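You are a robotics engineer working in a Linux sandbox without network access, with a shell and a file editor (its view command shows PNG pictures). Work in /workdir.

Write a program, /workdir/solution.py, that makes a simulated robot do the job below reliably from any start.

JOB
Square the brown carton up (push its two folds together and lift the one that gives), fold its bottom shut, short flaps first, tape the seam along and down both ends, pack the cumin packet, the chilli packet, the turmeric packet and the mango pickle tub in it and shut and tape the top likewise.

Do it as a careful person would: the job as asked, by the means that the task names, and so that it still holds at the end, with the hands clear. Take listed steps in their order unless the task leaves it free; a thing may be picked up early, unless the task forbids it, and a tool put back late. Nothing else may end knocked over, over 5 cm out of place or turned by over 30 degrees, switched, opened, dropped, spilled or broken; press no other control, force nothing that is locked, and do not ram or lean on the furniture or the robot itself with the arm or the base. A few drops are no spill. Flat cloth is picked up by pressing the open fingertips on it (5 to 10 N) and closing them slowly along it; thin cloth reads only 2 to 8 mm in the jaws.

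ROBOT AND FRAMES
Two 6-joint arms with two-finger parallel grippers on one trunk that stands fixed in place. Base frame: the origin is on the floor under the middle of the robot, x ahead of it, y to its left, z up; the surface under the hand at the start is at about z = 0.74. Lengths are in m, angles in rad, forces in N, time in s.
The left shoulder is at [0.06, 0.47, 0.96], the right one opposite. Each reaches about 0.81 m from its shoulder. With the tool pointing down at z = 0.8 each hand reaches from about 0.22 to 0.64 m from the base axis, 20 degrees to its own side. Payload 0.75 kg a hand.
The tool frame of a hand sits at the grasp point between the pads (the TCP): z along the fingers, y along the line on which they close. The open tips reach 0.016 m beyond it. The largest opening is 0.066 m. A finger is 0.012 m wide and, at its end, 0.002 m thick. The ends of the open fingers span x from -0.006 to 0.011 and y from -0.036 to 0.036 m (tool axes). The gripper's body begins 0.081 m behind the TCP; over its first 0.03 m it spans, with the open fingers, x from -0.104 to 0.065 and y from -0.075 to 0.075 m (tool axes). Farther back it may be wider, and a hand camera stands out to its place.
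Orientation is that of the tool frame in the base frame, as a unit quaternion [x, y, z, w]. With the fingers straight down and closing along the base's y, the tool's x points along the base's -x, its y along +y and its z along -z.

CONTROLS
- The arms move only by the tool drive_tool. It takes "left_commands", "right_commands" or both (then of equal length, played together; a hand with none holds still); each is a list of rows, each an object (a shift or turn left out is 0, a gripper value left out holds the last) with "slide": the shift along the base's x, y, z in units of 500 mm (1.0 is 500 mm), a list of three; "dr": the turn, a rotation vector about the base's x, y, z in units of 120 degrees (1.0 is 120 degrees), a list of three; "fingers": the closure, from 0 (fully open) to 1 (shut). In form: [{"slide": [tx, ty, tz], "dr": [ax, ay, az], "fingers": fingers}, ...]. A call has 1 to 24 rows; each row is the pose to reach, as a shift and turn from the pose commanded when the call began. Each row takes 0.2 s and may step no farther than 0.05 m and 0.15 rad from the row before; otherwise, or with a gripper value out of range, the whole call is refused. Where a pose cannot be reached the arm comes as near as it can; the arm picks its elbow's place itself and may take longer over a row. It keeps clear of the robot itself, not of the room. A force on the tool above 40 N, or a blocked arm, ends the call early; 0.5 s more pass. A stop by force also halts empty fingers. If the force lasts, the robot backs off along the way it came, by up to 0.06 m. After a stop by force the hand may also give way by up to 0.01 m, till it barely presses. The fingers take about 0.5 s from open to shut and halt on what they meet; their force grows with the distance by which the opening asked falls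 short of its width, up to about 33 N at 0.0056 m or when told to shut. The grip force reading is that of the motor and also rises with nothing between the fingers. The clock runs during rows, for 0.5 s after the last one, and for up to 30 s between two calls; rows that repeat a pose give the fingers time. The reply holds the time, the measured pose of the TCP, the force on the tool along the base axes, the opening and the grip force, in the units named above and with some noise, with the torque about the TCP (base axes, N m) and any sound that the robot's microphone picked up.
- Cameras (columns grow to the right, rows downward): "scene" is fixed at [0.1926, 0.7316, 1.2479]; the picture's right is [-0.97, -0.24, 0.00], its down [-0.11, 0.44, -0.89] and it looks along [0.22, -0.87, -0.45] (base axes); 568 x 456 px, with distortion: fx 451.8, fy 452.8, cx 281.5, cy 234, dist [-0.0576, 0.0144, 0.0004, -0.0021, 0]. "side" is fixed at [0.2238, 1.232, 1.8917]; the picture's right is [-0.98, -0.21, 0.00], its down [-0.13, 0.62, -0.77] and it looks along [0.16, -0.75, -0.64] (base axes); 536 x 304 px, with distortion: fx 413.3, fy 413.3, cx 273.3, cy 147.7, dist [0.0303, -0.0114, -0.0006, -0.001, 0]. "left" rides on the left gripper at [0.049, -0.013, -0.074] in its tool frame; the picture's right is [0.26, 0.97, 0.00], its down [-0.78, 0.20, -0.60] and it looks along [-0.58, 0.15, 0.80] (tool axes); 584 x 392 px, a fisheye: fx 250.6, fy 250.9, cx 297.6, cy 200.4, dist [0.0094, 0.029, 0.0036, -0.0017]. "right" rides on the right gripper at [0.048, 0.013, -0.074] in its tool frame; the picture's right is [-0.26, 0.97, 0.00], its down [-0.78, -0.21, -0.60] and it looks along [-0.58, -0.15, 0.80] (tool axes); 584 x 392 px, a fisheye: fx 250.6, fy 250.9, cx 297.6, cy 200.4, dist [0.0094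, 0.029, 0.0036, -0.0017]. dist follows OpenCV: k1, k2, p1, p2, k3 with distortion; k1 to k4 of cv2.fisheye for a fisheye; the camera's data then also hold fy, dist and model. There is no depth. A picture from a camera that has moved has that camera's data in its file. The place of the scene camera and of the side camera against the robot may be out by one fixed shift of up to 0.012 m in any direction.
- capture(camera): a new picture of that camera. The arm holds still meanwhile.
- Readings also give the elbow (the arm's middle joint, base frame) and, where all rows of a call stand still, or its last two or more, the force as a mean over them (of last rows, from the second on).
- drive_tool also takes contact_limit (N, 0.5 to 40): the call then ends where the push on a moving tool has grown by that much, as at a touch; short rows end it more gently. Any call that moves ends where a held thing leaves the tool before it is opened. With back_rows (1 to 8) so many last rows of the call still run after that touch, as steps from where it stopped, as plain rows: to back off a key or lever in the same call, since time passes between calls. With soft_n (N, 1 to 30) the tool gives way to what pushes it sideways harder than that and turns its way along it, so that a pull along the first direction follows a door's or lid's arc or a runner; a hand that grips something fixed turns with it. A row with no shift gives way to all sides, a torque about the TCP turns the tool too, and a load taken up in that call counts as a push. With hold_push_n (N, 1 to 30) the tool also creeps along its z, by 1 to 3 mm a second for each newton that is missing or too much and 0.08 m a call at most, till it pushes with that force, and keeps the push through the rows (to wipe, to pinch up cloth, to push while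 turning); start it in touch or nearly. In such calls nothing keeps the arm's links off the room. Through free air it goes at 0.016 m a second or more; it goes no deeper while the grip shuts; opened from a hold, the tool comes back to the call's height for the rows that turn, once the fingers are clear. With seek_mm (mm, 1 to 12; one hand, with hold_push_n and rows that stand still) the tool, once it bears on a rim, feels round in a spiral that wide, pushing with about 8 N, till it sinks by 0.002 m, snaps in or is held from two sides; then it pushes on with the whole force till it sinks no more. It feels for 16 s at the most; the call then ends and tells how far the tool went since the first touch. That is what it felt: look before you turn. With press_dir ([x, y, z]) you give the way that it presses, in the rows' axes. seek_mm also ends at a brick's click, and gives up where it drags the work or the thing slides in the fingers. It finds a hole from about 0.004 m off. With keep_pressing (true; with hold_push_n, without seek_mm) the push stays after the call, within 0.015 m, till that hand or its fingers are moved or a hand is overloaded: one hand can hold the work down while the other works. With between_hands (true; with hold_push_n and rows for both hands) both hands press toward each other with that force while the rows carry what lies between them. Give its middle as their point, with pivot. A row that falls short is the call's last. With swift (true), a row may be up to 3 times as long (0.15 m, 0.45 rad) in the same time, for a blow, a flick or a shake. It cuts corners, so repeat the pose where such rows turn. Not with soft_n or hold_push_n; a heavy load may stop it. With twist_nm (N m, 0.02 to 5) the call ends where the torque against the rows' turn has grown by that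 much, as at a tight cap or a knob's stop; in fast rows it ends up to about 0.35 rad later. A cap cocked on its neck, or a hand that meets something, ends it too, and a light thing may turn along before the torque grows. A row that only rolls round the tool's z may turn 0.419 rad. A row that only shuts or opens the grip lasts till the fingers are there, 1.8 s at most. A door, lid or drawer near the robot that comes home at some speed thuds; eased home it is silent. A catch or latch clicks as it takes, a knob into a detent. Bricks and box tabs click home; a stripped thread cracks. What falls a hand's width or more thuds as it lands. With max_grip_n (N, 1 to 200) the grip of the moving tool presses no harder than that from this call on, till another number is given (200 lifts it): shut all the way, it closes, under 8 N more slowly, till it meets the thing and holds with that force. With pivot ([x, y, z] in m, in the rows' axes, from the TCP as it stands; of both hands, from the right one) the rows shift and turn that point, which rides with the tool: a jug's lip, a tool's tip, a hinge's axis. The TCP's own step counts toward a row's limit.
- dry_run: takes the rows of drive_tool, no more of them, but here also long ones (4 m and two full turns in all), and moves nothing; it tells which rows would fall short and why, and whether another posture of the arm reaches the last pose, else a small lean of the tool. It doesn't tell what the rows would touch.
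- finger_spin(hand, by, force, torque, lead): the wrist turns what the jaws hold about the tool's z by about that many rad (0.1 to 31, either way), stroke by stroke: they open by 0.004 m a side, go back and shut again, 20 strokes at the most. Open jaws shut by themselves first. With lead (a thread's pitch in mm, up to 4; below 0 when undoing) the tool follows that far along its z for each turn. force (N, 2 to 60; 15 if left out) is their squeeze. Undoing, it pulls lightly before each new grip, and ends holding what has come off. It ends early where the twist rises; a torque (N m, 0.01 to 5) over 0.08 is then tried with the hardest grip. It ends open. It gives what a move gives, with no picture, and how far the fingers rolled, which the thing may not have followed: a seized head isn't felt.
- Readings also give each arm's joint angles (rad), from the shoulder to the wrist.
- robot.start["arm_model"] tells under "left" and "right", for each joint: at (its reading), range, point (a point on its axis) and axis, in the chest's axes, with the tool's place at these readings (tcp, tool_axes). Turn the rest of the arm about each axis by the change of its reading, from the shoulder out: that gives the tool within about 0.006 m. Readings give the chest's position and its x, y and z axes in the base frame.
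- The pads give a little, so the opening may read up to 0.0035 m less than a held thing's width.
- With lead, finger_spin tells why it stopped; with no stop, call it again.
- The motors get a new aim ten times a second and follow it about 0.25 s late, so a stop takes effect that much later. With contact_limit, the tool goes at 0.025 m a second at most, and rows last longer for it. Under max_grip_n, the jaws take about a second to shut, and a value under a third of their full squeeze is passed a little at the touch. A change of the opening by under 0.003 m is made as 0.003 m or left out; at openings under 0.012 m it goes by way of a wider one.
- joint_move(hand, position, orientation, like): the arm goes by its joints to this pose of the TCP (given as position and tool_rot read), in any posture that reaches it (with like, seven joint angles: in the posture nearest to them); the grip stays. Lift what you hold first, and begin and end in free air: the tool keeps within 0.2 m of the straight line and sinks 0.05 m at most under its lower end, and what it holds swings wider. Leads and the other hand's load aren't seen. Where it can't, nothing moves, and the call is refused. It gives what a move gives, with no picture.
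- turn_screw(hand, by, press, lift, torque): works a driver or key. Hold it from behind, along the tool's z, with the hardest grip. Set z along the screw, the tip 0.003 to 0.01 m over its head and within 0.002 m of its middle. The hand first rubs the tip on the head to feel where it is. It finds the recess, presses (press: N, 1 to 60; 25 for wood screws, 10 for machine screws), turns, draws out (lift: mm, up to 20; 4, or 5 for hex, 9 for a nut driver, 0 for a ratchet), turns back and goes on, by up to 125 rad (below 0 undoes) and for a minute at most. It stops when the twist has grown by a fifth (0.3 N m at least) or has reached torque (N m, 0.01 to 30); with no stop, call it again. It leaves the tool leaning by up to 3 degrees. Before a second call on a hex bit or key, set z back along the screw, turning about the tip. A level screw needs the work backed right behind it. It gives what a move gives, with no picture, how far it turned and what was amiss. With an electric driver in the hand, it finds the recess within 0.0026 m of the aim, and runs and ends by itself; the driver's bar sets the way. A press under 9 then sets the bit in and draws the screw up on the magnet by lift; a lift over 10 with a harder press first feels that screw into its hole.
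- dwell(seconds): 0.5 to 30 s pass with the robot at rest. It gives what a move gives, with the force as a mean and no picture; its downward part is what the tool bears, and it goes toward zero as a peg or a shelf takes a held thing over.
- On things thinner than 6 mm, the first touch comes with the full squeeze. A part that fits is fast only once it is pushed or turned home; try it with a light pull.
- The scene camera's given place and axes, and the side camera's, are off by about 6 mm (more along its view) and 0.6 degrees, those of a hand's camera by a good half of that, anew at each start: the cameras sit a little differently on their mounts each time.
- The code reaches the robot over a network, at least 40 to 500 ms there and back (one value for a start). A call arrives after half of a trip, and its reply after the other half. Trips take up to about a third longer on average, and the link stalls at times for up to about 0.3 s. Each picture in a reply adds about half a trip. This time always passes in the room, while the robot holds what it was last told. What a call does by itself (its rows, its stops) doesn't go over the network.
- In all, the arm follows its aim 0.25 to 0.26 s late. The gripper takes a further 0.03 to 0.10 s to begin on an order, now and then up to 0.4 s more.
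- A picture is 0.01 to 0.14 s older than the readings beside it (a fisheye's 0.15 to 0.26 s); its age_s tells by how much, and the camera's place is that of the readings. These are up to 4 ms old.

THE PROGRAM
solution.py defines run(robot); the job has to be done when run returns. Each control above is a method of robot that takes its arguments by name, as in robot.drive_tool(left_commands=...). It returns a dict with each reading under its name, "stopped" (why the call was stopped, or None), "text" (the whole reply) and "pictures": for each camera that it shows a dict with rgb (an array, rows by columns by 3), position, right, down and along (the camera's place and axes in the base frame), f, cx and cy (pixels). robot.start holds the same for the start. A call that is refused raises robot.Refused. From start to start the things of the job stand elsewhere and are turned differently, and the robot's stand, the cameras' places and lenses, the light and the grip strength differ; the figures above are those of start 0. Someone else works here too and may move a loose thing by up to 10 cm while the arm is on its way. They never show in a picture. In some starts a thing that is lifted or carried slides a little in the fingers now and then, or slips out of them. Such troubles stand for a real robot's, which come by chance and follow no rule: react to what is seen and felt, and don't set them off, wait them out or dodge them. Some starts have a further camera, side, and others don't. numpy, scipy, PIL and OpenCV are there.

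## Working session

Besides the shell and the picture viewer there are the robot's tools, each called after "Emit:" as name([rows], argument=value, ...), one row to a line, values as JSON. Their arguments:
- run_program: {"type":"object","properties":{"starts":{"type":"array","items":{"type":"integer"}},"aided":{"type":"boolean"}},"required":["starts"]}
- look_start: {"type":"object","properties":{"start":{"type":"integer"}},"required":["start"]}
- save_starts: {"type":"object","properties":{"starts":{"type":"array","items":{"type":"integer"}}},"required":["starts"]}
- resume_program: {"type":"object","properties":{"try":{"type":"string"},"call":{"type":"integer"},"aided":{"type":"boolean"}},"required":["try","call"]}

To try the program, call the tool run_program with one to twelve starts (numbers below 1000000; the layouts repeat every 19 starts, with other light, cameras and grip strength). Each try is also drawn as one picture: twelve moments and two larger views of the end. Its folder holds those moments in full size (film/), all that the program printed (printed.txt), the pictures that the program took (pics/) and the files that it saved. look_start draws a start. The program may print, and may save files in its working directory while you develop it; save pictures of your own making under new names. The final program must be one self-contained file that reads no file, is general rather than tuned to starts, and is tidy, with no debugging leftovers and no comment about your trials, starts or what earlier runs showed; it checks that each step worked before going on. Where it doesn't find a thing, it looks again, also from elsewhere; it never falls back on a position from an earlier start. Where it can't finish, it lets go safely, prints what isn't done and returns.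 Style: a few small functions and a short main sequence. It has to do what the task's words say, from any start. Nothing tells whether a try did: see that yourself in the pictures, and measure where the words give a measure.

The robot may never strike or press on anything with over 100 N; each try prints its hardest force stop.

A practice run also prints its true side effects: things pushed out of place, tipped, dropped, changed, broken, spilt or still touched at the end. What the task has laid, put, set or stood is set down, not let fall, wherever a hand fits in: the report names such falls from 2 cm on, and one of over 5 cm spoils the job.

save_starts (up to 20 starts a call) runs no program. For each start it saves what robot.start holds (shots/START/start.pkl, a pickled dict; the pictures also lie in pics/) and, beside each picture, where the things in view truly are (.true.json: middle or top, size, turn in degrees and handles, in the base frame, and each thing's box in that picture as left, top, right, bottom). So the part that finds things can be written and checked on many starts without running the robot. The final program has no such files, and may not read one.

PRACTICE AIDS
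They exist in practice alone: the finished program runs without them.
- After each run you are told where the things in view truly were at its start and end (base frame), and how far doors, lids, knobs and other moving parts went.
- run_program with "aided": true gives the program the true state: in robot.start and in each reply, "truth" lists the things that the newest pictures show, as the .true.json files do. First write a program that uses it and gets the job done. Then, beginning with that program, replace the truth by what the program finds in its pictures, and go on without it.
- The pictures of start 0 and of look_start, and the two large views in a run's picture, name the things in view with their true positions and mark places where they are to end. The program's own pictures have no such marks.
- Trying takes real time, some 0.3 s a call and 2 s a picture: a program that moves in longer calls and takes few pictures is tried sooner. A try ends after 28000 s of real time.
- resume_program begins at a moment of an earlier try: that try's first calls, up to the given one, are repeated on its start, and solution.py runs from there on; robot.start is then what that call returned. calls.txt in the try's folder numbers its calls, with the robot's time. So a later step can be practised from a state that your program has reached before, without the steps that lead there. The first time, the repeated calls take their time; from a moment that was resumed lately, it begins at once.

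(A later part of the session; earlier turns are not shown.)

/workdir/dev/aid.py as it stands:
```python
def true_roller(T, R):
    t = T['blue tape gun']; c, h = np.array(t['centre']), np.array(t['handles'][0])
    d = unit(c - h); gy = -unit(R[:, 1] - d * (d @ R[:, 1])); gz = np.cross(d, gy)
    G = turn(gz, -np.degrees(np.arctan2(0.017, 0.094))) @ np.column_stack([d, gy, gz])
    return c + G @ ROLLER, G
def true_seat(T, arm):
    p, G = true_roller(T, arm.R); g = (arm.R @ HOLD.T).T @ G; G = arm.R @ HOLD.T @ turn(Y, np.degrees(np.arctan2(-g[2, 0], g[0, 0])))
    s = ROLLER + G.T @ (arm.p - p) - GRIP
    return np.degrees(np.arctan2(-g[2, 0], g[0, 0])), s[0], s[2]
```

```bash
cd /workdir; ls; ls runs | tail -14; wc -l src/*.py; cat mk.sh
```

```text
__pycache__
dev
fk.sh
l.sh
mk.sh
pics
runs
shots
solution.py
src
start0
tmp
v.sh
065_start243
065_start244
066_start228
066_start230
066_start231
066_start232
066_start234
066_start236
066_start238
066_start240
066_start241
066_start244
066_start245
066_start246
  378 src/10_motion.py
  165 src/20_camera.py
  280 src/30_things.py
  114 src/40_squaring.py
  105 src/50_closing.py
  173 src/60_taping.py
  198 src/70_packing.py
  147 src/80_job.py
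 1560 total
#!/bin/bash
# mk.sh [-r RUN CALL]... files...
cd /workdir; RES="RESUMES = {}"
while [ "$1" = "-r" ]; do RES="$RES
$(python3 - "$2" "$3" <<'PY'
import sys,pickle,base64,glob
n=int(sys.argv[2]); L=pickle.load(open(f'runs/{sys.argv[1]}/log.pkl','rb'))
e=[e for e in L if e['n']<=n and 'state' in e][-1]; t=[x['o']['time_s'] for x in L if x['n']<=n and 'time_s' in x['o']][-1]
print(f"RESUMES[{t}] = ({n}, {base64.b64encode(pickle.dumps((e['state'],e['memo'],e['TRUTH'])))!r})")
PY
)"; shift 3; done
{ cat src/[0-8]*.py dev/dbg.py dev/aid.py "$@"; echo "$RES"; } > solution.py; python3 -m py_compile solution.py; date
```

```bash
cd /workdir; cat src/60_taping.py
```

```text
# ---------------------------------------------------------------- the tape gun

# In the gun's own axes as it lies: x from the handle to the nose, z up.
GRIP, ROLLER, NOSE, BALANCE = np.array([[-0.045, -0.017, -0.007], [0.141, -0.051, 0], [0.15, -0.051, -0.029], [0.03, -0.005, -0.005]])
HOLD = frame(turn(Y, -38) @ -Z, -Y)
ROLLER_RADIUS, GUN_WEIGHT = 0.0115, 4.2
TAPE = np.array([*disc(0.036, 0.008, 0.0535, (-0.024, 0.024)), block([0.107, -0.0115, 0], turn(Z, -62), (0.101, 0.001, 0.048))])
END = LENGTH / 2 + CARD + ROLLER_RADIUS


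def tipped(gun, angle, back=0.0, yaw=0.0, up=0.0):
    """The hand on the handle of the gun, which is raised by an angle on its nose; the nose lies so far back from its place."""
    G = turn(Z, yaw) @ gun.axes @ turn(Y, angle)
    return gun.at(NOSE[0] - back, NOSE[1] + yaw * 0.0005, up) + G @ (gun.grip - NOSE), G @ gun.hold


def take_gun(rig, gun):
    """Raises the gun on its nose before it is lifted, so that it hangs from the fingers and doesn't turn in them."""
    gun.grip, gun.hold, middle = GRIP, HOLD, gun.middle
    rig.travel(None, [tipped(gun, 0, up=0.22)], fingers=dict(right=0))
    rig.go('right', tipped(gun, 0, up=0.08))
    if not recognise(rig, gun, [rig.look('right')], 1.1, wobble=WOBBLE / 100) or np.linalg.norm(gun.middle - middle) > 0.03:
        raise Stopped('the tape gun is not where it was')
    rig.go('right', tipped(gun, 0, up=0.04))
    rig.go('right', tipped(gun, 0), step=0.015)
    rig.go('right', fingers=1, free=False, max_grip_n=200)
    if not 0.012 < rig.arm['right'].opening < 0.03:
        raise Stopped('the tape gun was missed')
    rig.go('right', *[(*tipped(gun, *step), Z * 3) for step in ((10, 0.003), (25, 0.018), (40, 0.047), (55, 0.087, -6))], free=False)
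    rig.arm['right'].carry(GUN_WEIGHT, HOLD.T @ (BALANCE - GRIP), HOLD.T @ (ROLLER - GRIP))
    rig.go('right', tipped(gun, 66, 0.115, -30), tipped(gun, 76, 0.145, -55, 0.006), tipped(gun, 80, 0.16, -68, 0.11))


def put_gun(rig, gun, rest):
    """Lays the gun as rest lies: stands it on its nose and draws the handle back and down, since a steep gun jams if pushed ahead."""
    gun.moved(rest.middle, rest.yaw)
    rig.go('right', tipped(gun, 80, 0.15, -68, 0.11), tipped(gun, 76, 0.12, -55, 0.018))
    rig.go('right', tipped(gun, 72, 0.113, -48, 0.002), free=False, step=0.008)
    rig.arm['right'].carry(GUN_WEIGHT / 2)
    rig.go('right', *[tipped(gun, *step) for step in ((60, 0.116, -25), (42, 0.116, -4), (28, 0.06), (15, 0.015), (5, 0.002), (0,))],
           free=False, step=0.015)
    rig.arm['right'].carry()
    rig.go('right', fingers=0, free=False)
    rig.go('right', tipped(gun, 0, up=0.04), tipped(gun, 0, up=0.22), free=False)


def roll(rig, box, gun, *way, free=False, **options):
    """Takes the roller through steps, each (along, up, lean[, push forward, push down, across]); gives where it is read to be.

    The arm drifts sideways where it pushes and where it is far out."""
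    def pose(along, up, lean, forward=0.0, down=0.0, across=0.0):
        G = box.axes @ turn(Y, -lean) @ np.column_stack([-Z, X, -Y])
        drift = max(along, 0) * 0.08 - forward / 1000
        return origin + box.axes @ [along, across - drift, up] + G @ (gun.grip - ROLLER), G @ gun.hold, box.axes @ [forward, 0, -down]

    arm, origin = rig.arm['right'], box.at(z=0.003 + ROLLER_RADIUS)
    rig.go('right', *[pose(*step) for step in way], free=free, **options)
    return (arm.p + arm.R @ gun.hold.T @ (ROLLER - gun.grip) - origin) @ box.axes


def sight_gun(rig, gun):
    """Finds in the left camera how far the gun has turned and slid in the fingers; tells whether it was seen."""
    def seat(droop, ahead, above):
        return GRIP + [ahead, 0, above], turn(Y, -droop) @ HOLD

    def tape(values):
        grip, hold = seat(*values)
        return placed(TAPE, arm.p - arm.R @ hold.T @ grip, arm.R @ hold.T)

    arm, outlines = rig.arm['right'], [Outline(rig.look('left'), TINTS['tape'])]
    values, share = max((fit(rig, tape, [droop, 0, 0], [5, 0.008, 0.004], outlines) for droop in (0, 7, 14, -7)), key=lambda found: found[1])
    if share > 0.6:
        gun.grip, gun.hold = seat(*values)
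    return share > 0.6


def unwound(rig):
    """How often the tape was heard to unwind since it last snapped."""
    return rig.heard.split('snap')[-1].count('rip')


def tape_far_end(rig, box, gun):
    """Rolls up the far wall till the tape is heard to unwind, and on over the edge."""
    steer = partial(roll, rig, box, gun)
    steer((END + 0.02, 0.04, 0, 0, 0, -0.12))
    for push in (7, 10):
        steer((END + 0.02, 0.025, 0), free=True)
        if not sight_gun(rig, gun):
            raise Stopped('the tape gun was not seen in the hand')
        steer((END + 0.022, -0.02, -8), (END + 0.022, -0.074, -8), (END + 0.018, -0.068, -8), free=True)
        steer((END + 0.012, -0.064, -8), free=True)
        rig.heard = ''
        steer((END - 0.003, -0.058, -8, -push, -3), (END - 0.003, -0.02, -8, -push, -3), step=0.004)
        if unwound(rig):
            break
        steer((END + 0.02, -0.02, -8))
    else:
        raise Stopped('the tape did not take')
    steer((END - 0.005, -0.01, -8, -4, -3), step=0.004)
    for up in np.arange(0, 0.022, 0.004):
        if steer((END - 0.018, up, -6, -2, -2), step=0.005)[0] < END - 0.025:
            break
    if steer((END - 0.03, up, -5), (END - 0.032, -0.002, -4, 0, 8), (END - 0.075, -0.002, 3, 0, 10), step=0.008)[0] > END - 0.055:
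        raise Stopped('the roller did not get over the far edge')
    sight_gun(rig, gun)


def tape_near_end(rig, box, gun):
    """Rolls along the seam and down the near wall, and tips the blade onto the tape; tells whether the strip is in one piece.

    A gun that pries the fingers apart is pushed more gently, or its blade would meet the wall too soon."""
    steer, arm = partial(roll, rig, box, gun), rig.arm['right']
    steer((0.11 - END, -0.002, 10, 0, 10), (0.06 - END, -0.002, 25, 0, 8), (0.025 - END, 0, 52, 0, 6), (0.006 - END, 0, 57, 0, 5),
          step=0.008, spin=0.06)
    for out in (0.005, 0.012, 0.019):
        low = -0.04 - steer((-END - out, -0.006, 59, 0, 2), (-END - out, -0.02, 62), step=0.005)[2]
        seated = arm.opening
        steer((-END - out, low, 64), (0.002 - END, low - 0.004, 67, 4), step=0.004)
        push = 4 if arm.opening > seated + 0.0004 else 6
        if steer((0.002 - END, low - 0.009, 68, push), (0.002 - END, -0.056, 68, push), step=0.004)[2] < -0.04:
            break
    else:
        raise Stopped('the roller did not get over the near edge')
    whole = 'snap' not in rig.heard and unwound(rig) > 7
    steer((0.002 - END, -0.056, 42, 4), (-0.028 - END, -0.052, 40), step=0.008, spin=0.05)
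    steer((-0.038 - END, 0.05, 32), step=0.02)
    return whole


def tape_seam(rig, box, gun, rest):
    """Tapes the seam and lays the gun down as rest lies, also if the taping was stopped."""
    locate(rig, gun)
    park(rig, 'left')
    take_gun(rig, gun)
    try:
        hold_seam(rig, box)
        tape_far_end(rig, box, gun)
        hold_edge(rig, box)
        box.taped = tape_near_end(rig, box, gun)
    except Failed:
        draw_back(rig, 'right', TABLE + box.rim + 0.25)
        raise
    finally:
        rig.go('left', (rig.arm['left'].p + box.axes @ [0, 0.02, 0.05], None), free=False)
        if rig.arm['right'].opening > 0.012:
            roll(rig, box, gun, (0, 0.09, 10, 0, 0, -0.12), (0.06, 0.06, 0, 0, 0, -0.2))
            put_gun(rig, gun, rest)


def tape_shows(camera, image, box, along, up):
    """How much more an image holds on the carton's middle than on the bare card on both sides of it."""
    spots = [[box.at(along, y + d, up) for d in np.linspace(-0.008, 0.008, 9)] for y in (-0.052, 0, 0.052)]
    return np.median(camera.sample(image, spots), 1) @ [-0.5, 1, -0.5]


def seam_is_taped(rig, box):
    rig.travel([viewpoint('left', box.at(), 35 - box.yaw, 50)], fingers=dict(left=0))
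    camera = rig.look('left')
    return sum(tape_shows(camera, camera.tint[..., 0], box, along, 0.004) > 0.3 for along in np.linspace(-0.09, 0.09, 7)) > 4


def ends_are_taped(rig, box):
    """On the walls the tape looks warmer than the card or, where it mirrors the table, brighter."""
    def shows(camera, along):
        image = camera.tint[..., 0] + np.log(camera.light + 4)
        return max(tape_shows(camera, image, box, along, up) for up in (-0.015, -0.025)) > 0.13

    wall = LENGTH / 2 + CARD
    rig.travel([viewpoint('left', box.at(-wall, 0, -0.02), 30 - box.yaw, 40, 0.2, aside=42)],
               [viewpoint('right', box.at(wall, 0, -0.02), 135 + box.yaw, 45, 0.18, aside=42)], fingers=dict(left=0, right=0))
    return shows(rig.look('left'), -wall) and shows(rig.look('right'), wall)
```

```bash
cd /workdir; for s in 228 241 245 231 240 230; do echo "== $s"; cat runs/066_start$s/say.txt | cut -c1-200 | head -30; done; cat dev/tp2.py
```

```text
== 228
===== 0 square the carton up 0s
#1 2s survey L[260,229,1020] e[1,2,1] 1d F[5,-5,4] o66 R[260,-29,1020] e[0,0,-2] 0d F[6,12,2] o66 C[335,60,742] -80 0   
carton ok [0.76, 0.98] [334,62,10] vs expected [-16,-38,10] err [-1,2,0]  2 
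#4 6s survey L[258,117,1016] e[-2,-4,-5] 1d F[-3,8,-3] o66 R[258,-141,1016] e[-1,1,3] 1d F[4,8,3] o66 C[335,60,742] -80 0   
#7 10s survey L[266,78,921] e[1,3,1] 0d F[2,0,5] o66 R[266,-103,921] e[-2,-2,-4] 1d F[2,1,5] o66 C[335,60,742] -80 0   
#10 14s survey L[301,126,902] e[1,0,2] 0d F[5,-7,-2] o66 R[301,-151,902] e[2,1,-1] 0d F[1,2,4] o66 C[335,60,742] -80 0   
#13 19s survey L[444,97,902] e[-1,1,-1] 0d F[-15,9,0] o66 R[444,-121,902] e[-1,-1,2] 0d F[-17,-9,0] o66 C[335,60,742] -80 0   
#16 23s survey L[464,156,943] e[1,0,-2] 0d F[9,-6,-2] o66 R[464,-180,943] e[1,0,-2] 0d F[18,6,-1] o66 C[335,60,742] -80 0   
#21 37s survey L[434,195,920] e[-1,-2,0] 1d F[11,-4,-4] o66 R[434,-220,920] e[-1,0,1] 0d F[11,2,-4] o66 C[335,60,742] -80 0   
#26 50s survey L[249,101,985] e[1,1,4] 0d F[3,-8,0] o66 R[249,-125,985] e[1,-1,3] 1d F[2,9,1] o66 C[335,60,742] -80 0   
#29 55s survey L[272,85,1000] e[0,-1,-3] 1d F[-4,9,-3] o66 R[272,-110,1000] e[-1,2,-3] 1d F[-5,-9,-3] o66 C[335,60,742] -80 0   
calibrated [0.333, 0.059, 9.629, 2.727] 0.98 [-2,4,-2,0,0,0,0,0,0,2,0,-1] [-9,0,2,0,0,0,-2,-1,0,6,1,-1]
#32 62s survey L[360,129,1048] e[-1,1,-2] 0d F[-6,7,-5] o66 R[360,-129,1048] e[-1,-3,-2] 0d F[-7,-9,-4] o66 C[335,60,742] -80 0   
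tape NOT FOUND [0.46, 0.44] [450,0,0] vs expected [0,0,0] err [16,271,0]   
#35 66s survey L[439,122,1065] e[-1,0,3] 0d F[-13,10,-7] o66 R[439,-122,1065] e[0,2,2] 0d F[-14,-10,-8] o66 C[335,60,742] -80 0   
tape ok [0.68, 0.94] [428,-277,0] vs expected [-22,-277,0] err [-6,-6,0]   
#38 70s slide_flat L[324,111,847] e[0,-1,1] 0d F[1,-1,4] o46 R[350,-43,847] e[2,-1,-1] 0d F[1,2,4] o46 C[335,60,742] -80 0   
#39 72s slide_flat L[324,111,781] e[-2,0,0] 1d F[1,-1,3] o46 R[350,-43,781] e[-2,-1,2] 0d F[2,4,3] o46 C[335,60,742] -80 0   
#40 73s slide_flat L[324,111,767] e[-4,1,0] 1d F[-5,6,25] o45 R[350,-43,767] e[-1,-2,3] 0d F[-8,-12,25] o45 C[335,60,742] -80 0   
#41 75s slide_flat L[335,108,767] e[4,1,1] 1d F[-9,9,19] o45 R[335,-48,767] e[9,-2,3] 1d F[8,3,9] o46 C[346,56,742] -87 0   
#42 76s slide_flat L[335,108,817] e[6,1,-1] 0d F[0,1,-6] o46 R[335,-48,817] e[-2,0,-4] 0d F[0,-2,-6] o46 C[346,56,742] -88 0   
#43 79s survey L[245,183,1021] e[1,2,-1] 1d F[6,-3,0] o66 R[245,-74,1021] e[0,1,-2] 0d F[0,-1,-6] o66 C[346,56,742] -88 0   
carton ok [0.88, 0.97] [344,54,2] vs expected [9,-1,2] err [-2,-2,0]  2 
#46 85s wedge_under L[343,179,803] e[0,0,-1] 1d F[-1,0,4] o0 R[353,-224,809] e[-1,-1,-2] 1d F[2,1,4] o0 C[346,56,742] -88 0   
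#47 86s wedge_under L[343,179,764] e[5,-3,3] 1d F[-5,3,5] o0 R[353,-224,770] e[-5,0,-1] 1d F[-8,-2,5] o0 C[346,56,742] -88 0   
#48 87s feel_down L[343,179,761] e[5,-3,2] 1d F[2,-2,3] o0 R[353,-224,767] e[1,0,0] 0d F[-6,-4,6] o0 C[346,56,742] -88 0   
#49 88s feel_down L[343,179,758] e[3,-2,0] 1d F[0,-1,5] o0 R[353,-224,764] e[6,1,3] 1d F[-3,0,4] o0 C[346,56,742] -88 0   
#50 89s feel_down L[343,179,755] e[2,-1,-1] 1d F[0,0,5] o0 R[353,-224,761] e[5,1,2] 1d F[-6,-2,5] o0 C[346,56,742] -88 0   
#51 90s feel_down L[343,179,752] e[3,-1,2] 1d F[-2,4,12] o0 R[353,-224,758] e[6,1,2] 1d F[-7,-3,6] o0 C[346,56,742] -88 0   
#52 91s feel_down R[353,-224,755] e[6,1,5] 1d F[-8,-6,13] o0 C[346,56,742] -88 0   
== 241
===== 0 square the carton up 0s
#1 3s survey L[260,229,1020] e[-1,2,0] 0d F[5,-6,3] o66 R[260,-29,1020] e[0,0,-1] 0d F[6,11,2] o66 C[385,120,742] -90 0   
carton ok [0.87, 0.97] [387,120,-1] vs expected [37,20,-1] err [2,0,-1]  2 
#4 6s survey L[296,174,1016] e[0,0,-4] 1d F[-4,6,-3] o66 R[296,-83,1016] e[-1,0,0] 0d F[4,10,2] o66 C[385,120,742] -90 0   
#7 8s survey L[305,136,921] e[1,-1,1] 1d F[2,-1,4] o66 R[305,-45,921] e[1,-1,-2] 1d F[1,0,4] o66 C[385,120,742] -90 0   
#10 11s survey L[340,184,902] e[0,-1,0] 1d F[2,-1,4] o66 R[340,-93,902] e[-1,0,2] 0d F[7,6,-3] o66 C[385,120,742] -90 0   
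#13 15s survey L[483,155,902] e[0,1,1] 0d F[-18,8,-1] o66 R[450,-83,902] e[0,1,1] 1d F[-16,-9,0] o66 C[385,120,742] -90 0   
#16 18s survey L[503,213,943] e[0,-2,-2] 0d F[20,-6,-1] o66 R[487,-130,943] e[1,0,-3] 0d F[6,4,-4] o66 C[385,120,742] -90 0   
#21 30s survey L[472,253,920] e[0,2,2] 0d F[10,-1,-3] o66 R[472,-162,920] e[-1,0,-1] 1d F[12,4,-4] o66 C[385,120,742] -90 0   
#26 43s survey L[287,159,985] e[0,1,3] 1d F[4,-7,1] o66 R[287,-68,985] e[0,-1,2] 0d F[3,10,0] o66 C[385,120,742] -90 0   
#29 46s survey L[310,143,1000] e[1,0,-4] 1d F[-5,8,-3] o66 R[310,-52,1000] e[0,1,-1] 0d F[-5,-10,-3] o66 C[385,120,742] -90 0   
calibrated [0.388, 0.122, 0.226, 2.473] 0.98 [-1,-2,1,-1,0,0,1,0,0,-2,0,3] [0,2,3,0,0,0,0,0,0,-1,0,1]
#32 52s survey L[360,129,1048] e[-1,0,2] 0d F[-7,8,-5] o66 R[360,-129,1048] e[2,-3,1] 0d F[8,9,4] o66 C[385,120,742] -90 0   
tape ok [0.58, 0.99] [423,-217,4] vs expected [-27,-217,4] err [4,0,4]   
#35 55s slide_flat L[388,175,847] e[0,1,0] 1d F[0,-2,4] o46 R[388,19,847] e[-1,2,1] 0d F[-9,-12,1] o46 C[385,120,742] -90 0   
#36 56s slide_flat L[388,175,781] e[1,-2,1] 0d F[1,-2,4] o46 R[388,19,781] e[-2,2,0] 0d F[2,2,2] o46 C[385,120,742] -90 0   
#37 57s slide_flat L[388,175,767] e[-1,2,0] 0d F[-4,5,24] o46 R[388,19,767] e[-1,1,5] 1d F[-4,-7,22] o45 C[385,120,742] -90 0   
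#38 59s slide_flat L[335,169,767] e[6,2,1] 1d F[6,0,5] o46 R[335,12,767] e[8,0,5] 1d F[8,9,8] o45 C[342,115,742] -89 0   
#39 60s slide_flat L[335,169,817] e[2,-1,0] 1d F[-1,1,-6] o46 R[335,12,817] e[3,-2,-2] 0d F[1,0,-5] o46 C[339,112,742] -89 0   
#40 62s survey L[245,244,1021] e[0,2,1] 1d F[0,1,-5] o66 R[245,-13,1021] e[2,-1,1] 0d F[0,0,-4] o66 C[339,112,742] -89 0   
carton ok [0.92, 0.97] [344,114,1] vs expected [9,-1,1] err [5,2,0]  2 
#43 67s wedge_under L[344,240,803] e[0,-2,-2] 1d F[-6,2,4] o0 R[347,-164,809] e[-1,0,-3] 0d F[2,2,5] o0 C[339,112,742] -89 0   
#44 68s wedge_under L[344,240,764] e[-1,0,-1] 0d F[-6,1,5] o0 R[347,-164,770] e[-1,-2,0] 0d F[-3,-2,4] o0 C[339,112,742] -89 0   
#45 69s feel_down L[344,240,761] e[1,0,0] 0d F[-5,1,6] o0 R[347,-164,767] e[1,0,-1] 0d F[-5,-2,5] o0 C[339,112,742] -89 0   
#46 70s feel_down L[344,240,758] e[1,0,0] 0d F[-5,1,5] o0 R[347,-164,764] e[2,1,0] 0d F[-5,-3,5] o0 C[339,112,742] -89 0   
#47 70s feel_down L[344,240,755] e[1,0,0] 0d F[-4,2,6] o0 R[347,-164,761] e[2,2,0] 1d F[-5,-2,5] o0 C[339,112,742] -89 0   
#48 71s feel_down L[344,240,752] e[2,0,1] 0d F[-6,3,11] o0 R[347,-164,758] e[3,2,2] 1d F[-5,-4,8] o0 C[339,112,742] -89 0   
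#49 72s feel_down L[344,240,749] e[1,1,3] 1d F[-10,6,17] o0 R[347,-164,755] e[4,2,5] 1d F[-6,-8,16] o0 C[339,112,742] -89 0   
#50 73s wedge_under R[347,-164,762] e[4,1,1] 1d F[6,4,-8] o0 C[339,112,742] -89 0   
#51 74s wedge_under R[347,-160,761] e[2,1,0] 1d F[-4,-5,4] o0 C[339,112,742] -89 0   
== 245
===== 0 square the carton up 0s
#1 3s survey L[260,229,1020] e[1,1,1] 0d F[6,-6,4] o66 R[260,-29,1020] e[0,0,-2] 0d F[1,1,3] o66 C[385,70,742] -90 0   
carton ok [0.75, 0.97] [378,70,0] vs expected [28,-30,0] err [-7,0,0]  2 
#4 7s survey L[287,123,1016] e[0,1,-2] 1d F[-4,8,-2] o66 R[287,-134,1016] e[-1,1,0] 0d F[4,9,2] o66 C[385,70,742] -90 0   
#7 11s survey L[296,85,921] e[0,-1,0] 0d F[2,0,4] o66 R[296,-96,921] e[1,-2,-1] 1d F[2,-1,4] o66 C[385,70,742] -90 0   
#10 14s survey L[331,133,902] e[-1,-1,-1] 0d F[1,-2,4] o66 R[331,-144,902] e[-1,2,-1] 1d F[1,2,4] o66 C[385,70,742] -90 0   
#13 19s survey L[464,109,902] e[1,1,2] 0d F[-17,9,0] o66 R[469,-118,902] e[0,0,3] 1d F[-20,-10,0] o66 C[385,70,742] -90 0   
#16 23s survey L[494,162,943] e[1,-1,-3] 0d F[20,-11,0] o66 R[494,-173,943] e[0,-1,-4] 0d F[18,8,-1] o66 C[385,70,742] -90 0   
#21 36s survey L[464,202,920] e[-2,-1,1] 0d F[12,-4,-4] o66 R[464,-213,920] e[-1,0,1] 0d F[13,3,-3] o66 C[385,70,742] -90 0   
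#26 50s survey L[278,108,985] e[2,1,3] 1d F[4,-9,0] o66 R[278,-119,985] e[1,0,3] 0d F[4,8,-1] o66 C[385,70,742] -90 0   
#29 54s survey L[302,92,1000] e[-1,1,-2] 1d F[-5,8,-1] o66 R[302,-103,1000] e[-1,1,-1] 1d F[-6,-9,-3] o66 C[385,70,742] -90 0   
calibrated [0.383, 0.068, 0.065, 2.143] 0.98 [1,1,-1,0,0,0,2,0,-1,-4,1,-1] [-2,4,1,0,0,0,1,0,0,-5,1,-3]
#32 62s survey L[360,129,1048] e[-1,-1,2] 0d F[0,0,-5] o66 R[360,-129,1048] e[0,-2,-1] 0d F[-7,-7,-5] o66 C[385,70,742] -90 0   
tape NOT FOUND [0.51, 0.43] [450,0,0] vs expected [0,0,0] err [31,267,0]   
#35 65s survey L[439,122,1065] e[0,-1,-2] 0d F[-13,9,-7] o66 R[439,-122,1065] e[1,-1,1] 0d F[-13,-9,-6] o66 C[385,70,742] -90 0   
tape ok [0.62, 0.99] [414,-271,-1] vs expected [-36,-271,-1] err [-5,-4,-1]   
#38 69s slide_flat L[383,121,847] e[1,2,1] 1d F[1,0,4] o46 R[383,-35,847] e[-2,3,0] 0d F[1,2,4] o46 C[385,70,742] -90 0   
#39 70s slide_flat L[383,121,781] e[-2,-1,-1] 0d F[-1,1,3] o46 R[383,-35,781] e[-4,1,-1] 1d F[1,2,4] o46 C[385,70,742] -90 0   
#40 71s slide_flat L[383,121,767] e[-4,1,1] 1d F[-4,6,21] o44 R[383,-35,767] e[-4,-1,4] 1d F[-8,-10,24] o46 C[385,70,742] -90 0   
#41 73s slide_flat L[335,114,767] e[5,3,1] 1d F[5,-1,3] o46 R[335,-43,767] e[6,0,6] 1d F[9,8,5] o46 C[348,64,742] -90 0   
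#42 74s slide_flat L[335,114,817] e[2,1,0] 0d F[1,2,-6] o46 R[335,-43,817] e[4,-4,0] 1d F[0,-1,-6] o46 C[346,62,742] -89 0   
#43 77s survey L[245,189,1020] e[3,0,1] 0d F[5,-5,1] o66 R[245,-68,1020] e[4,-2,1] 0d F[2,-1,-6] o66 C[346,62,742] -89 0   
carton ok [0.92, 0.97] [346,62,1] vs expected [11,1,1] err [0,0,0]  2 
#46 83s wedge_under L[347,187,803] e[-5,-1,-2] 1d F[-2,-1,5] o0 R[348,-216,809] e[1,-1,-1] 1d F[2,2,4] o0 C[346,62,742] -89 0   
#47 84s wedge_under L[347,187,764] e[5,0,1] 0d F[-5,2,6] o0 R[348,-216,770] e[-2,-1,-1] 0d F[-5,-2,5] o0 C[346,62,742] -89 0   
#48 85s feel_down L[347,187,761] e[6,0,1] 1d F[2,0,4] o0 R[348,-216,767] e[1,-1,0] 1d F[-6,-4,5] o0 C[346,62,742] -89 0   
#49 86s feel_down L[347,187,758] e[6,0,2] 1d F[0,1,4] o0 R[348,-216,764] e[3,0,0] 1d F[-6,-4,4] o0 C[346,62,742] -89 0   
#50 87s feel_down L[347,187,755] e[5,0,2] 1d F[0,0,5] o0 R[348,-216,761] e[4,0,1] 1d F[-6,-4,6] o0 C[346,62,742] -89 0   
#51 88s feel_down L[347,187,752] e[4,1,2] 1d F[-2,3,8] o0 R[348,-216,758] e[3,1,1] 0d F[-6,-3,5] o0 C[346,62,742] -89 0   
#52 89s feel_down L[347,187,749] e[4,0,5] 1d F[-3,4,12] o0 R[348,-216,755] e[4,0,4] 1d F[-9,-8,14] o0 C[346,62,742] -89 0   
== 231
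===== 0 square the carton up 0s
#1 2s survey L[260,229,1020] e[0,-1,-1] 0d F[3,-7,3] o66 R[260,-29,1020] e[-2,1,-1] 0d F[4,9,2] o66 C[395,65,742] -116 0   
carton ok [0.81, 0.98] [398,65,-27] vs expected [48,-35,-27] err [3,0,-1]  2 
#4 5s survey L[275,127,1016] e[2,1,-1] 1d F[-4,8,-2] o66 R[275,-131,1016] e[0,-1,1] 0d F[5,9,3] o66 C[395,65,742] -116 0   
#7 8s survey L[283,88,921] e[-1,1,-2] 0d F[3,-1,4] o66 R[283,-93,921] e[0,0,-4] 1d F[2,0,3] o66 C[395,65,742] -116 0   
#10 11s survey L[319,136,902] e[-2,-3,5] 1d F[1,-2,4] o66 R[319,-141,902] e[1,0,-1] 0d F[0,1,3] o66 C[395,65,742] -116 0   
#13 15s survey L[462,107,902] e[1,2,-1] 0d F[-18,10,0] o66 R[462,-111,902] e[0,1,1] 0d F[-19,-10,1] o66 C[395,65,742] -116 0   
#16 18s survey L[481,166,943] e[-1,-1,-4] 0d F[20,-9,1] o66 R[481,-170,943] e[1,-1,-2] 0d F[20,9,-1] o66 C[395,65,742] -116 0   
#21 31s survey L[451,205,920] e[-1,-2,1] 1d F[11,-3,-4] o66 R[451,-210,920] e[-1,1,2] 0d F[11,3,-4] o66 C[395,65,742] -116 0   
#26 44s survey L[266,111,985] e[0,1,2] 0d F[4,-8,-1] o66 R[266,-115,985] e[1,-1,1] 1d F[3,8,-1] o66 C[395,65,742] -116 0   
#29 47s survey L[289,95,1000] e[0,1,-2] 1d F[-5,9,-4] o66 R[289,-99,1000] e[-1,-1,-1] 1d F[-4,-9,-3] o66 C[395,65,742] -116 0   
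calibrated [0.396, 0.064, -25.958, 2.049] 0.97 [2,2,-8,0,0,0,-1,0,0,4,0,-1] [2,3,-1,0,0,0,-1,0,0,2,0,-2]
#32 53s survey L[360,129,1048] e[-1,0,2] 0d F[-6,8,-4] o66 R[360,-129,1048] e[0,1,0] 1d F[-8,-8,-5] o66 C[395,65,742] -116 0   
tape ok [0.53, 0.98] [421,-262,6] vs expected [-29,-262,6] err [0,-2,2]   
#35 57s slide_flat L[419,112,847] e[3,0,-2] 0d F[-10,7,1] o46 R[351,-29,847] e[-1,0,1] 0d F[-6,-9,1] o46 C[395,65,742] -116 0   
#36 58s slide_flat L[419,112,781] e[1,1,0] 0d F[2,-2,4] o46 R[351,-29,781] e[-2,1,2] 0d F[1,1,3] o46 C[395,65,742] -116 0   
#37 59s slide_flat L[419,112,767] e[-1,4,-2] 1d F[-2,2,13] o45 R[351,-29,767] e[-2,2,5] 0d F[-10,-15,30] o46 C[395,66,742] -116 0   
#38 62s slide_flat L[335,123,767] e[1,1,-2] 0d F[8,-5,1] o46 R[335,-33,767] e[-1,6,5] 1d F[-9,-9,21] o46 C[343,78,742] -94 0   
#39 63s slide_flat L[335,123,817] e[0,-4,2] 0d F[0,0,-5] o46 R[335,-33,817] e[5,1,1] 1d F[5,7,-6] o46 C[344,75,742] -94 0   
#40 65s survey L[245,198,1020] e[-1,-2,2] 1d F[6,-6,3] o66 R[245,-59,1020] e[4,0,-3] 0d F[2,-1,-6] o66 C[344,75,742] -94 0   
carton ok [0.92, 0.97] [345,74,-4] vs expected [10,5,-4] err [1,-1,0]  2 
#43 69s slide_flat L[349,127,847] e[-1,1,-1] 1d F[-8,6,2] o46 R[338,-28,847] e[0,-1,-3] 0d F[-7,-9,2] o46 C[344,75,742] -94 0   
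#44 70s slide_flat L[349,127,781] e[0,2,-2] 0d F[1,-2,4] o46 R[338,-28,781] e[0,1,2] 0d F[0,2,4] o46 C[344,75,742] -94 0   
#45 71s slide_flat L[349,127,767] e[-3,4,-2] 1d F[-4,5,19] o44 R[338,-28,767] e[0,-2,4] 0d F[-3,-4,24] o45 C[344,75,742] -94 0   
#46 73s slide_flat L[335,123,767] e[0,2,-2] 1d F[7,-5,-3] o46 R[335,-33,767] e[2,2,5] 1d F[7,11,6] o45 C[340,73,742] -92 0   
#47 74s slide_flat L[335,123,817] e[2,-3,4] 1d F[0,2,-6] o46 R[335,-33,817] e[0,-2,-1] 0d F[0,-1,-6] o46 C[339,71,742] -92 0   
#48 76s survey L[245,198,1020] e[2,0,5] 1d F[5,-5,3] o66 R[245,-59,1020] e[-2,0,1] 1d F[1,-1,-6] o66 C[339,71,742] -92 0   
carton ok [0.9, 0.97] [340,70,-2] vs expected [5,1,-2] err [1,-1,0]  2 
#51 81s wedge_under L[347,196,803] e[0,-3,-4] 1d F[0,-2,4] o0 R[329,-208,809] e[2,-1,-3] 1d F[2,2,5] o0 C[339,71,742] -92 0   
#52 82s wedge_under L[347,196,764] e[1,1,0] 0d F[-5,3,6] o0 R[329,-208,770] e[1,0,0] 0d F[1,0,5] o0 C[339,71,742] -92 0   
== 240
===== 0 square the carton up 0s
#1 2s survey L[260,229,1020] e[0,0,1] 1d F[5,-5,3] o66 R[260,-29,1020] e[-2,0,-1] 0d F[6,12,2] o66 C[405,71,742] -85 0   
carton ok [0.82, 0.97] [404,73,3] vs expected [54,-27,3] err [-1,2,-2]  2 
#4 5s survey L[318,127,1016] e[1,1,-3] 1d F[-4,8,-4] o66 R[318,-131,1016] e[2,0,0] 0d F[6,9,2] o66 C[405,71,742] -85 0   
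#7 8s survey L[327,88,921] e[-1,-2,1] 0d F[2,-1,4] o66 R[327,-92,921] e[-2,1,-1] 1d F[1,0,4] o66 C[405,71,742] -85 0   
#10 11s survey L[362,136,902] e[-1,1,-1] 0d F[0,-2,5] o66 R[362,-140,902] e[-1,0,-2] 0d F[0,2,4] o66 C[405,71,742] -85 0   
#13 15s survey L[472,124,902] e[1,1,1] 0d F[-20,10,-1] o66 R[473,-127,902] e[2,1,2] 1d F[6,2,2] o66 C[405,71,742] -85 0   
#16 18s survey L[505,173,943] e[0,-2,-2] 1d F[5,-4,-4] o66 R[507,-177,943] e[1,-2,0] 1d F[14,6,-2] o66 C[405,71,742] -85 0   
#21 31s survey L[494,205,920] e[0,0,0] 1d F[14,-3,-3] o66 R[494,-209,920] e[-2,1,-3] 1d F[12,3,-4] o66 C[405,71,742] -85 0   
#26 45s survey L[309,111,985] e[1,1,2] 0d F[5,-9,1] o66 R[309,-115,985] e[0,0,3] 0d F[5,9,-1] o66 C[405,71,742] -85 0   
#29 49s survey L[333,95,1000] e[-2,0,-3] 1d F[-6,9,-3] o66 R[333,-99,1000] e[0,0,-1] 1d F[-6,-8,-2] o66 C[405,71,742] -85 0   
calibrated [0.406, 0.067, 4.08, 2.774] 0.98 [-2,-1,-2,0,0,0,1,0,-1,-1,0,3] [2,2,2,0,0,0,0,0,0,0,1,0]
#32 58s survey L[360,129,1048] e[0,0,3] 0d F[2,-1,-5] o66 R[360,-129,1048] e[1,0,2] 0d F[2,2,-5] o66 C[405,71,742] -85 0   
tape NOT FOUND [0.45, 0.59] [450,0,0] vs expected [0,0,0] err [27,269,2]   
#35 62s survey L[439,122,1065] e[0,-1,0] 1d F[-14,10,-8] o66 R[439,-122,1065] e[1,-1,0] 0d F[-10,-7,-4] o66 C[405,71,742] -85 0   
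tape ok [0.63, 0.99] [418,-275,-4] vs expected [-32,-275,-4] err [-5,-6,-2]   
#38 65s slide_flat L[402,120,847] e[1,2,-1] 0d F[3,-1,4] o46 R[413,-36,847] e[-2,2,-2] 0d F[2,1,4] o46 C[405,71,742] -85 0   
#39 66s slide_flat L[402,120,781] e[-1,0,0] 0d F[2,-2,3] o46 R[413,-36,781] e[-2,2,1] 1d F[1,1,3] o46 C[405,71,742] -85 0   
#40 67s slide_flat L[402,120,767] e[-2,2,0] 1d F[-6,8,22] o45 R[413,-36,767] e[-2,0,3] 0d F[-5,-7,20] o45 C[405,71,742] -85 0   
#41 70s slide_flat L[335,110,767] e[4,-1,1] 0d F[8,-6,3] o46 R[335,-46,767] e[9,-2,3] 2d F[9,7,5] o46 C[344,59,742] -87 0   
#42 71s slide_flat L[335,110,817] e[2,-1,1] 0d F[-2,3,-6] o46 R[335,-46,817] e[3,-1,0] 1d F[0,0,-6] o46 C[343,58,742] -88 0   
#43 73s survey L[245,186,1021] e[1,-1,2] 0d F[5,-6,3] o66 R[245,-72,1021] e[3,-2,2] 0d F[1,1,-5] o66 C[343,58,742] -88 0   
carton ok [0.9, 0.98] [345,56,2] vs expected [10,-1,2] err [2,-2,0]  3 
#46 78s wedge_under L[344,181,803] e[-3,1,-4] 1d F[0,0,4] o0 R[354,-222,809] e[-1,-1,-3] 1d F[2,1,5] o0 C[343,58,742] -88 0   
#47 80s wedge_under L[344,181,764] e[3,-2,2] 1d F[-6,3,7] o0 R[354,-222,770] e[-1,-2,-1] 0d F[-4,-2,6] o0 C[343,58,742] -88 0   
#48 80s feel_down L[344,181,761] e[2,-2,1] 1d F[-2,0,4] o0 R[354,-222,767] e[2,0,1] 0d F[-5,-4,6] o0 C[343,58,742] -88 0   
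#49 81s feel_down L[344,181,758] e[1,-1,1] 1d F[-3,0,5] o0 R[354,-222,764] e[5,0,1] 1d F[-5,-2,5] o0 C[343,58,742] -88 0   
#50 82s feel_down L[344,181,755] e[1,-1,1] 1d F[-5,2,5] o0 R[354,-222,761] e[5,1,2] 1d F[-4,-3,5] o0 C[343,58,742] -88 0   
#51 83s feel_down L[344,181,752] e[1,-1,2] 1d F[-6,3,9] o0 R[354,-222,758] e[5,1,3] 1d F[-5,-3,5] o0 C[343,58,742] -88 0   
#52 84s feel_down L[344,181,749] e[1,-1,5] 1d F[-8,6,15] o0 R[354,-222,755] e[6,2,4] 1d F[-6,-6,12] o0 C[343,58,742] -88 0   
== 230
===== 0 square the carton up 0s
#1 3s survey L[260,229,1020] e[-1,0,1] 0d F[6,-6,4] o66 R[260,-29,1020] e[0,0,0] 0d F[5,12,4] o66 C[385,120,742] -90 0   
carton ok [0.85, 0.98] [385,116,-1] vs expected [35,16,-1] err [0,-4,-1]  2 
#4 6s survey L[293,170,1016] e[1,1,-5] 1d F[-3,7,-3] o66 R[293,-87,1016] e[2,0,0] 0d F[6,11,1] o66 C[385,120,742] -90 0   
#7 9s survey L[302,132,921] e[-1,0,2] 0d F[2,-1,5] o66 R[302,-49,921] e[-2,0,-2] 1d F[2,2,4] o66 C[385,120,742] -90 0   
#10 12s survey L[337,180,902] e[1,-1,-1] 0d F[1,-3,4] o66 R[337,-97,902] e[-1,0,3] 1d F[7,8,-4] o66 C[385,120,742] -90 0   
#13 17s survey L[480,151,902] e[-1,1,1] 1d F[-18,8,-1] o66 R[451,-85,902] e[-1,0,-1] 0d F[-19,-12,0] o66 C[385,120,742] -90 0   
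#16 20s survey L[500,209,943] e[2,-1,-1] 1d F[21,-7,1] o66 R[488,-132,943] e[0,0,-4] 0d F[-1,0,-5] o66 C[385,120,742] -90 0   
#21 33s survey L[470,249,920] e[-1,0,0] 1d F[12,-2,-3] o66 R[470,-166,920] e[0,1,2] 1d F[13,4,-3] o66 C[385,120,742] -90 0   
#26 47s survey L[284,155,985] e[1,1,3] 0d F[5,-8,1] o66 R[284,-72,985] e[0,-2,2] 0d F[4,10,0] o66 C[385,120,742] -90 0   
#29 51s survey L[308,139,1000] e[-1,0,-3] 1d F[-6,8,-3] o66 R[308,-56,1000] e[0,0,-1] 1d F[-6,-11,-3] o66 C[385,120,742] -90 0   
calibrated [0.379, 0.124, 0.404, 2.214] 0.99 [3,-1,-2,0,0,0,1,0,0,-3,3,-1] [-1,3,-3,0,0,0,1,0,0,-1,0,-4]
#32 60s survey L[360,129,1048] e[0,0,1] 0d F[-8,8,-5] o66 R[360,-129,1048] e[-2,0,-1] 0d F[8,7,4] o66 C[385,120,742] -90 0   
tape ok [0.63, 0.96] [415,-214,3] vs expected [-35,-214,3] err [-4,3,3]   
#35 63s slide_flat L[379,177,847] e[0,0,0] 0d F[1,-2,4] o46 R[380,21,847] e[2,1,3] 0d F[-9,-12,1] o46 C[385,120,742] -90 0   
#36 64s slide_flat L[379,177,781] e[-1,2,-1] 0d F[2,-3,4] o46 R[380,21,781] e[-1,0,2] 0d F[3,2,3] o46 C[385,120,742] -90 0   
#37 66s slide_flat L[379,177,767] e[-2,3,-1] 1d F[-3,4,19] o46 R[380,21,767] e[-1,-1,6] 0d F[-10,-15,25] o46 C[385,121,742] -90 0   
#38 68s slide_flat L[335,171,767] e[2,2,0] 1d F[4,0,3] o46 R[335,15,767] e[10,1,6] 2d F[8,7,10] o46 C[351,118,742] -89 0   
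#39 69s slide_flat L[335,171,817] e[1,-2,1] 0d F[-1,1,-6] o46 R[335,15,817] e[-1,-1,-5] 1d F[0,-1,-6] o46 C[346,114,742] -89 0   
#40 71s survey L[245,247,1020] e[1,-2,3] 1d F[0,2,-7] o66 R[245,-11,1020] e[1,-2,-5] 1d F[1,-1,-6] o66 C[346,114,742] -89 0   
carton ok [0.92, 0.98] [341,118,1] vs expected [6,0,1] err [-5,4,0]  2 
#43 77s wedge_under L[342,244,803] e[-2,1,-4] 1d F[-7,1,6] o0 R[346,-160,809] e[-3,2,-1] 0d F[1,2,4] o0 C[346,114,742] -89 0   
#44 78s wedge_under L[342,244,764] e[3,-1,2] 0d F[-5,1,7] o0 R[346,-160,770] e[-2,-3,-2] 1d F[-7,-4,5] o0 C[346,114,742] -89 0   
#45 79s feel_down L[342,244,761] e[4,0,0] 1d F[-2,0,6] o0 R[346,-160,767] e[2,-1,0] 0d F[-6,-4,6] o0 C[346,114,742] -89 0   
#46 80s feel_down L[342,244,758] e[4,0,1] 1d F[-2,0,5] o0 R[346,-160,764] e[3,0,1] 0d F[-6,-5,5] o0 C[346,114,742] -89 0   
#47 81s feel_down L[342,244,755] e[3,0,1] 1d F[0,1,4] o0 R[346,-160,761] e[4,2,2] 1d F[-6,-3,6] o0 C[346,114,742] -89 0   
#48 82s feel_down L[342,244,752] e[2,1,0] 1d F[-6,1,5] o0 R[346,-160,758] e[5,2,2] 1d F[-5,-3,6] o0 C[346,114,742] -89 0   
#49 82s feel_down L[342,244,749] e[2,1,3] 1d F[-6,4,15] o0 R[346,-160,755] e[5,2,5] 1d F[-9,-8,13] o0 C[346,114,742] -89 0   
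#50 83s wedge_under R[346,-160,762] e[4,1,2] 0d F[3,3,-6] o0 C[346,114,742] -89 0   
#51 84s wedge_under R[346,-156,761] e[5,2,2] 1d F[-6,-5,3] o0 C[346,114,742] -89 0   
# tp.py RUN... : the taping passes: commanded / measured / true roller (along, up), true lean, opening, sounds
exec(open('/workdir/dev/off.py').read()); exec(open('/workdir/dev/aid.py').read())
for run in sorted(sum([glob.glob(f'/workdir/runs/{a}*') for a in sys.argv[1:] if a[0] == '0'], [])):
    print(run.split('/')[-1]); out = []; pend = ''
    for e in log(run):
        pend += e['o'].get('text', '').partition('heard:')[2].split('\n')[0].replace('rip', 'r').replace('snap', 'SNAP').replace(',', '').replace(' ', '')
        if 'state' not in e: continue
        snd, pend = pend, ''
        if 'right_commands' not in e['kw']: continue
        a = e['state']['right']
        if a['weight'] < 3:
            if out: print(' '.join(out)); out = []
            continue
        box = object.__new__(Carton); box.__dict__.update(pickle.loads(e['memo'])['job']['box'][1]); E = LENGTH / 2 + CARD + ROLLER_RADIUS
        def loc(p):
            l = box.axes.T @ (p - box.at(z=0.003 + ROLLER_RADIUS)); return np.array([abs(l[0]) - E, l[2], l[1]]) * 1000
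        c, m = loc(a['aim'][0] + a['aim'][1] @ a['tip']), loc(a['p'] + a['R'] @ a['tip'])
        if abs(c[2]) > 35 or c[1] > 30 and not snd: continue
        s = f"#{e['n']}({c[0]:.0f},{c[1]:.0f})m({m[0]:.0f},{m[1]:.0f},{m[2]:.0f})"; T = e['TRUTH']
        if 'blue tape gun' in T and T['blue tape gun']['n'] >= e['n'] - 0 and 'back wall' in T:
            f, b = T['brown carton'], T['back wall']; cc = (np.array(f['centre']) + b['centre']) / 2
            p, G = true_roller(T, a['R']); l = turn(Z, f['yaw']).T @ (p - cc); g = box.axes.T @ G
            s += f"t({(abs(l[0]) - E) * 1000:.0f},{(l[2] - HEIGHT / 2 - 0.014) * 1000:.0f},{l[1] * 1000:.0f})l{np.degrees(np.arctan2(g[0, 0], -g[2, 0])):.0f}c{((cc - box.middle) @ box.axes[:, 0]) * 1000:.0f}"
        out.append(s + f"o{a['opening'] * 1000 - 20:.1f}" + snd)
    if out: print(' '.join(out))
```

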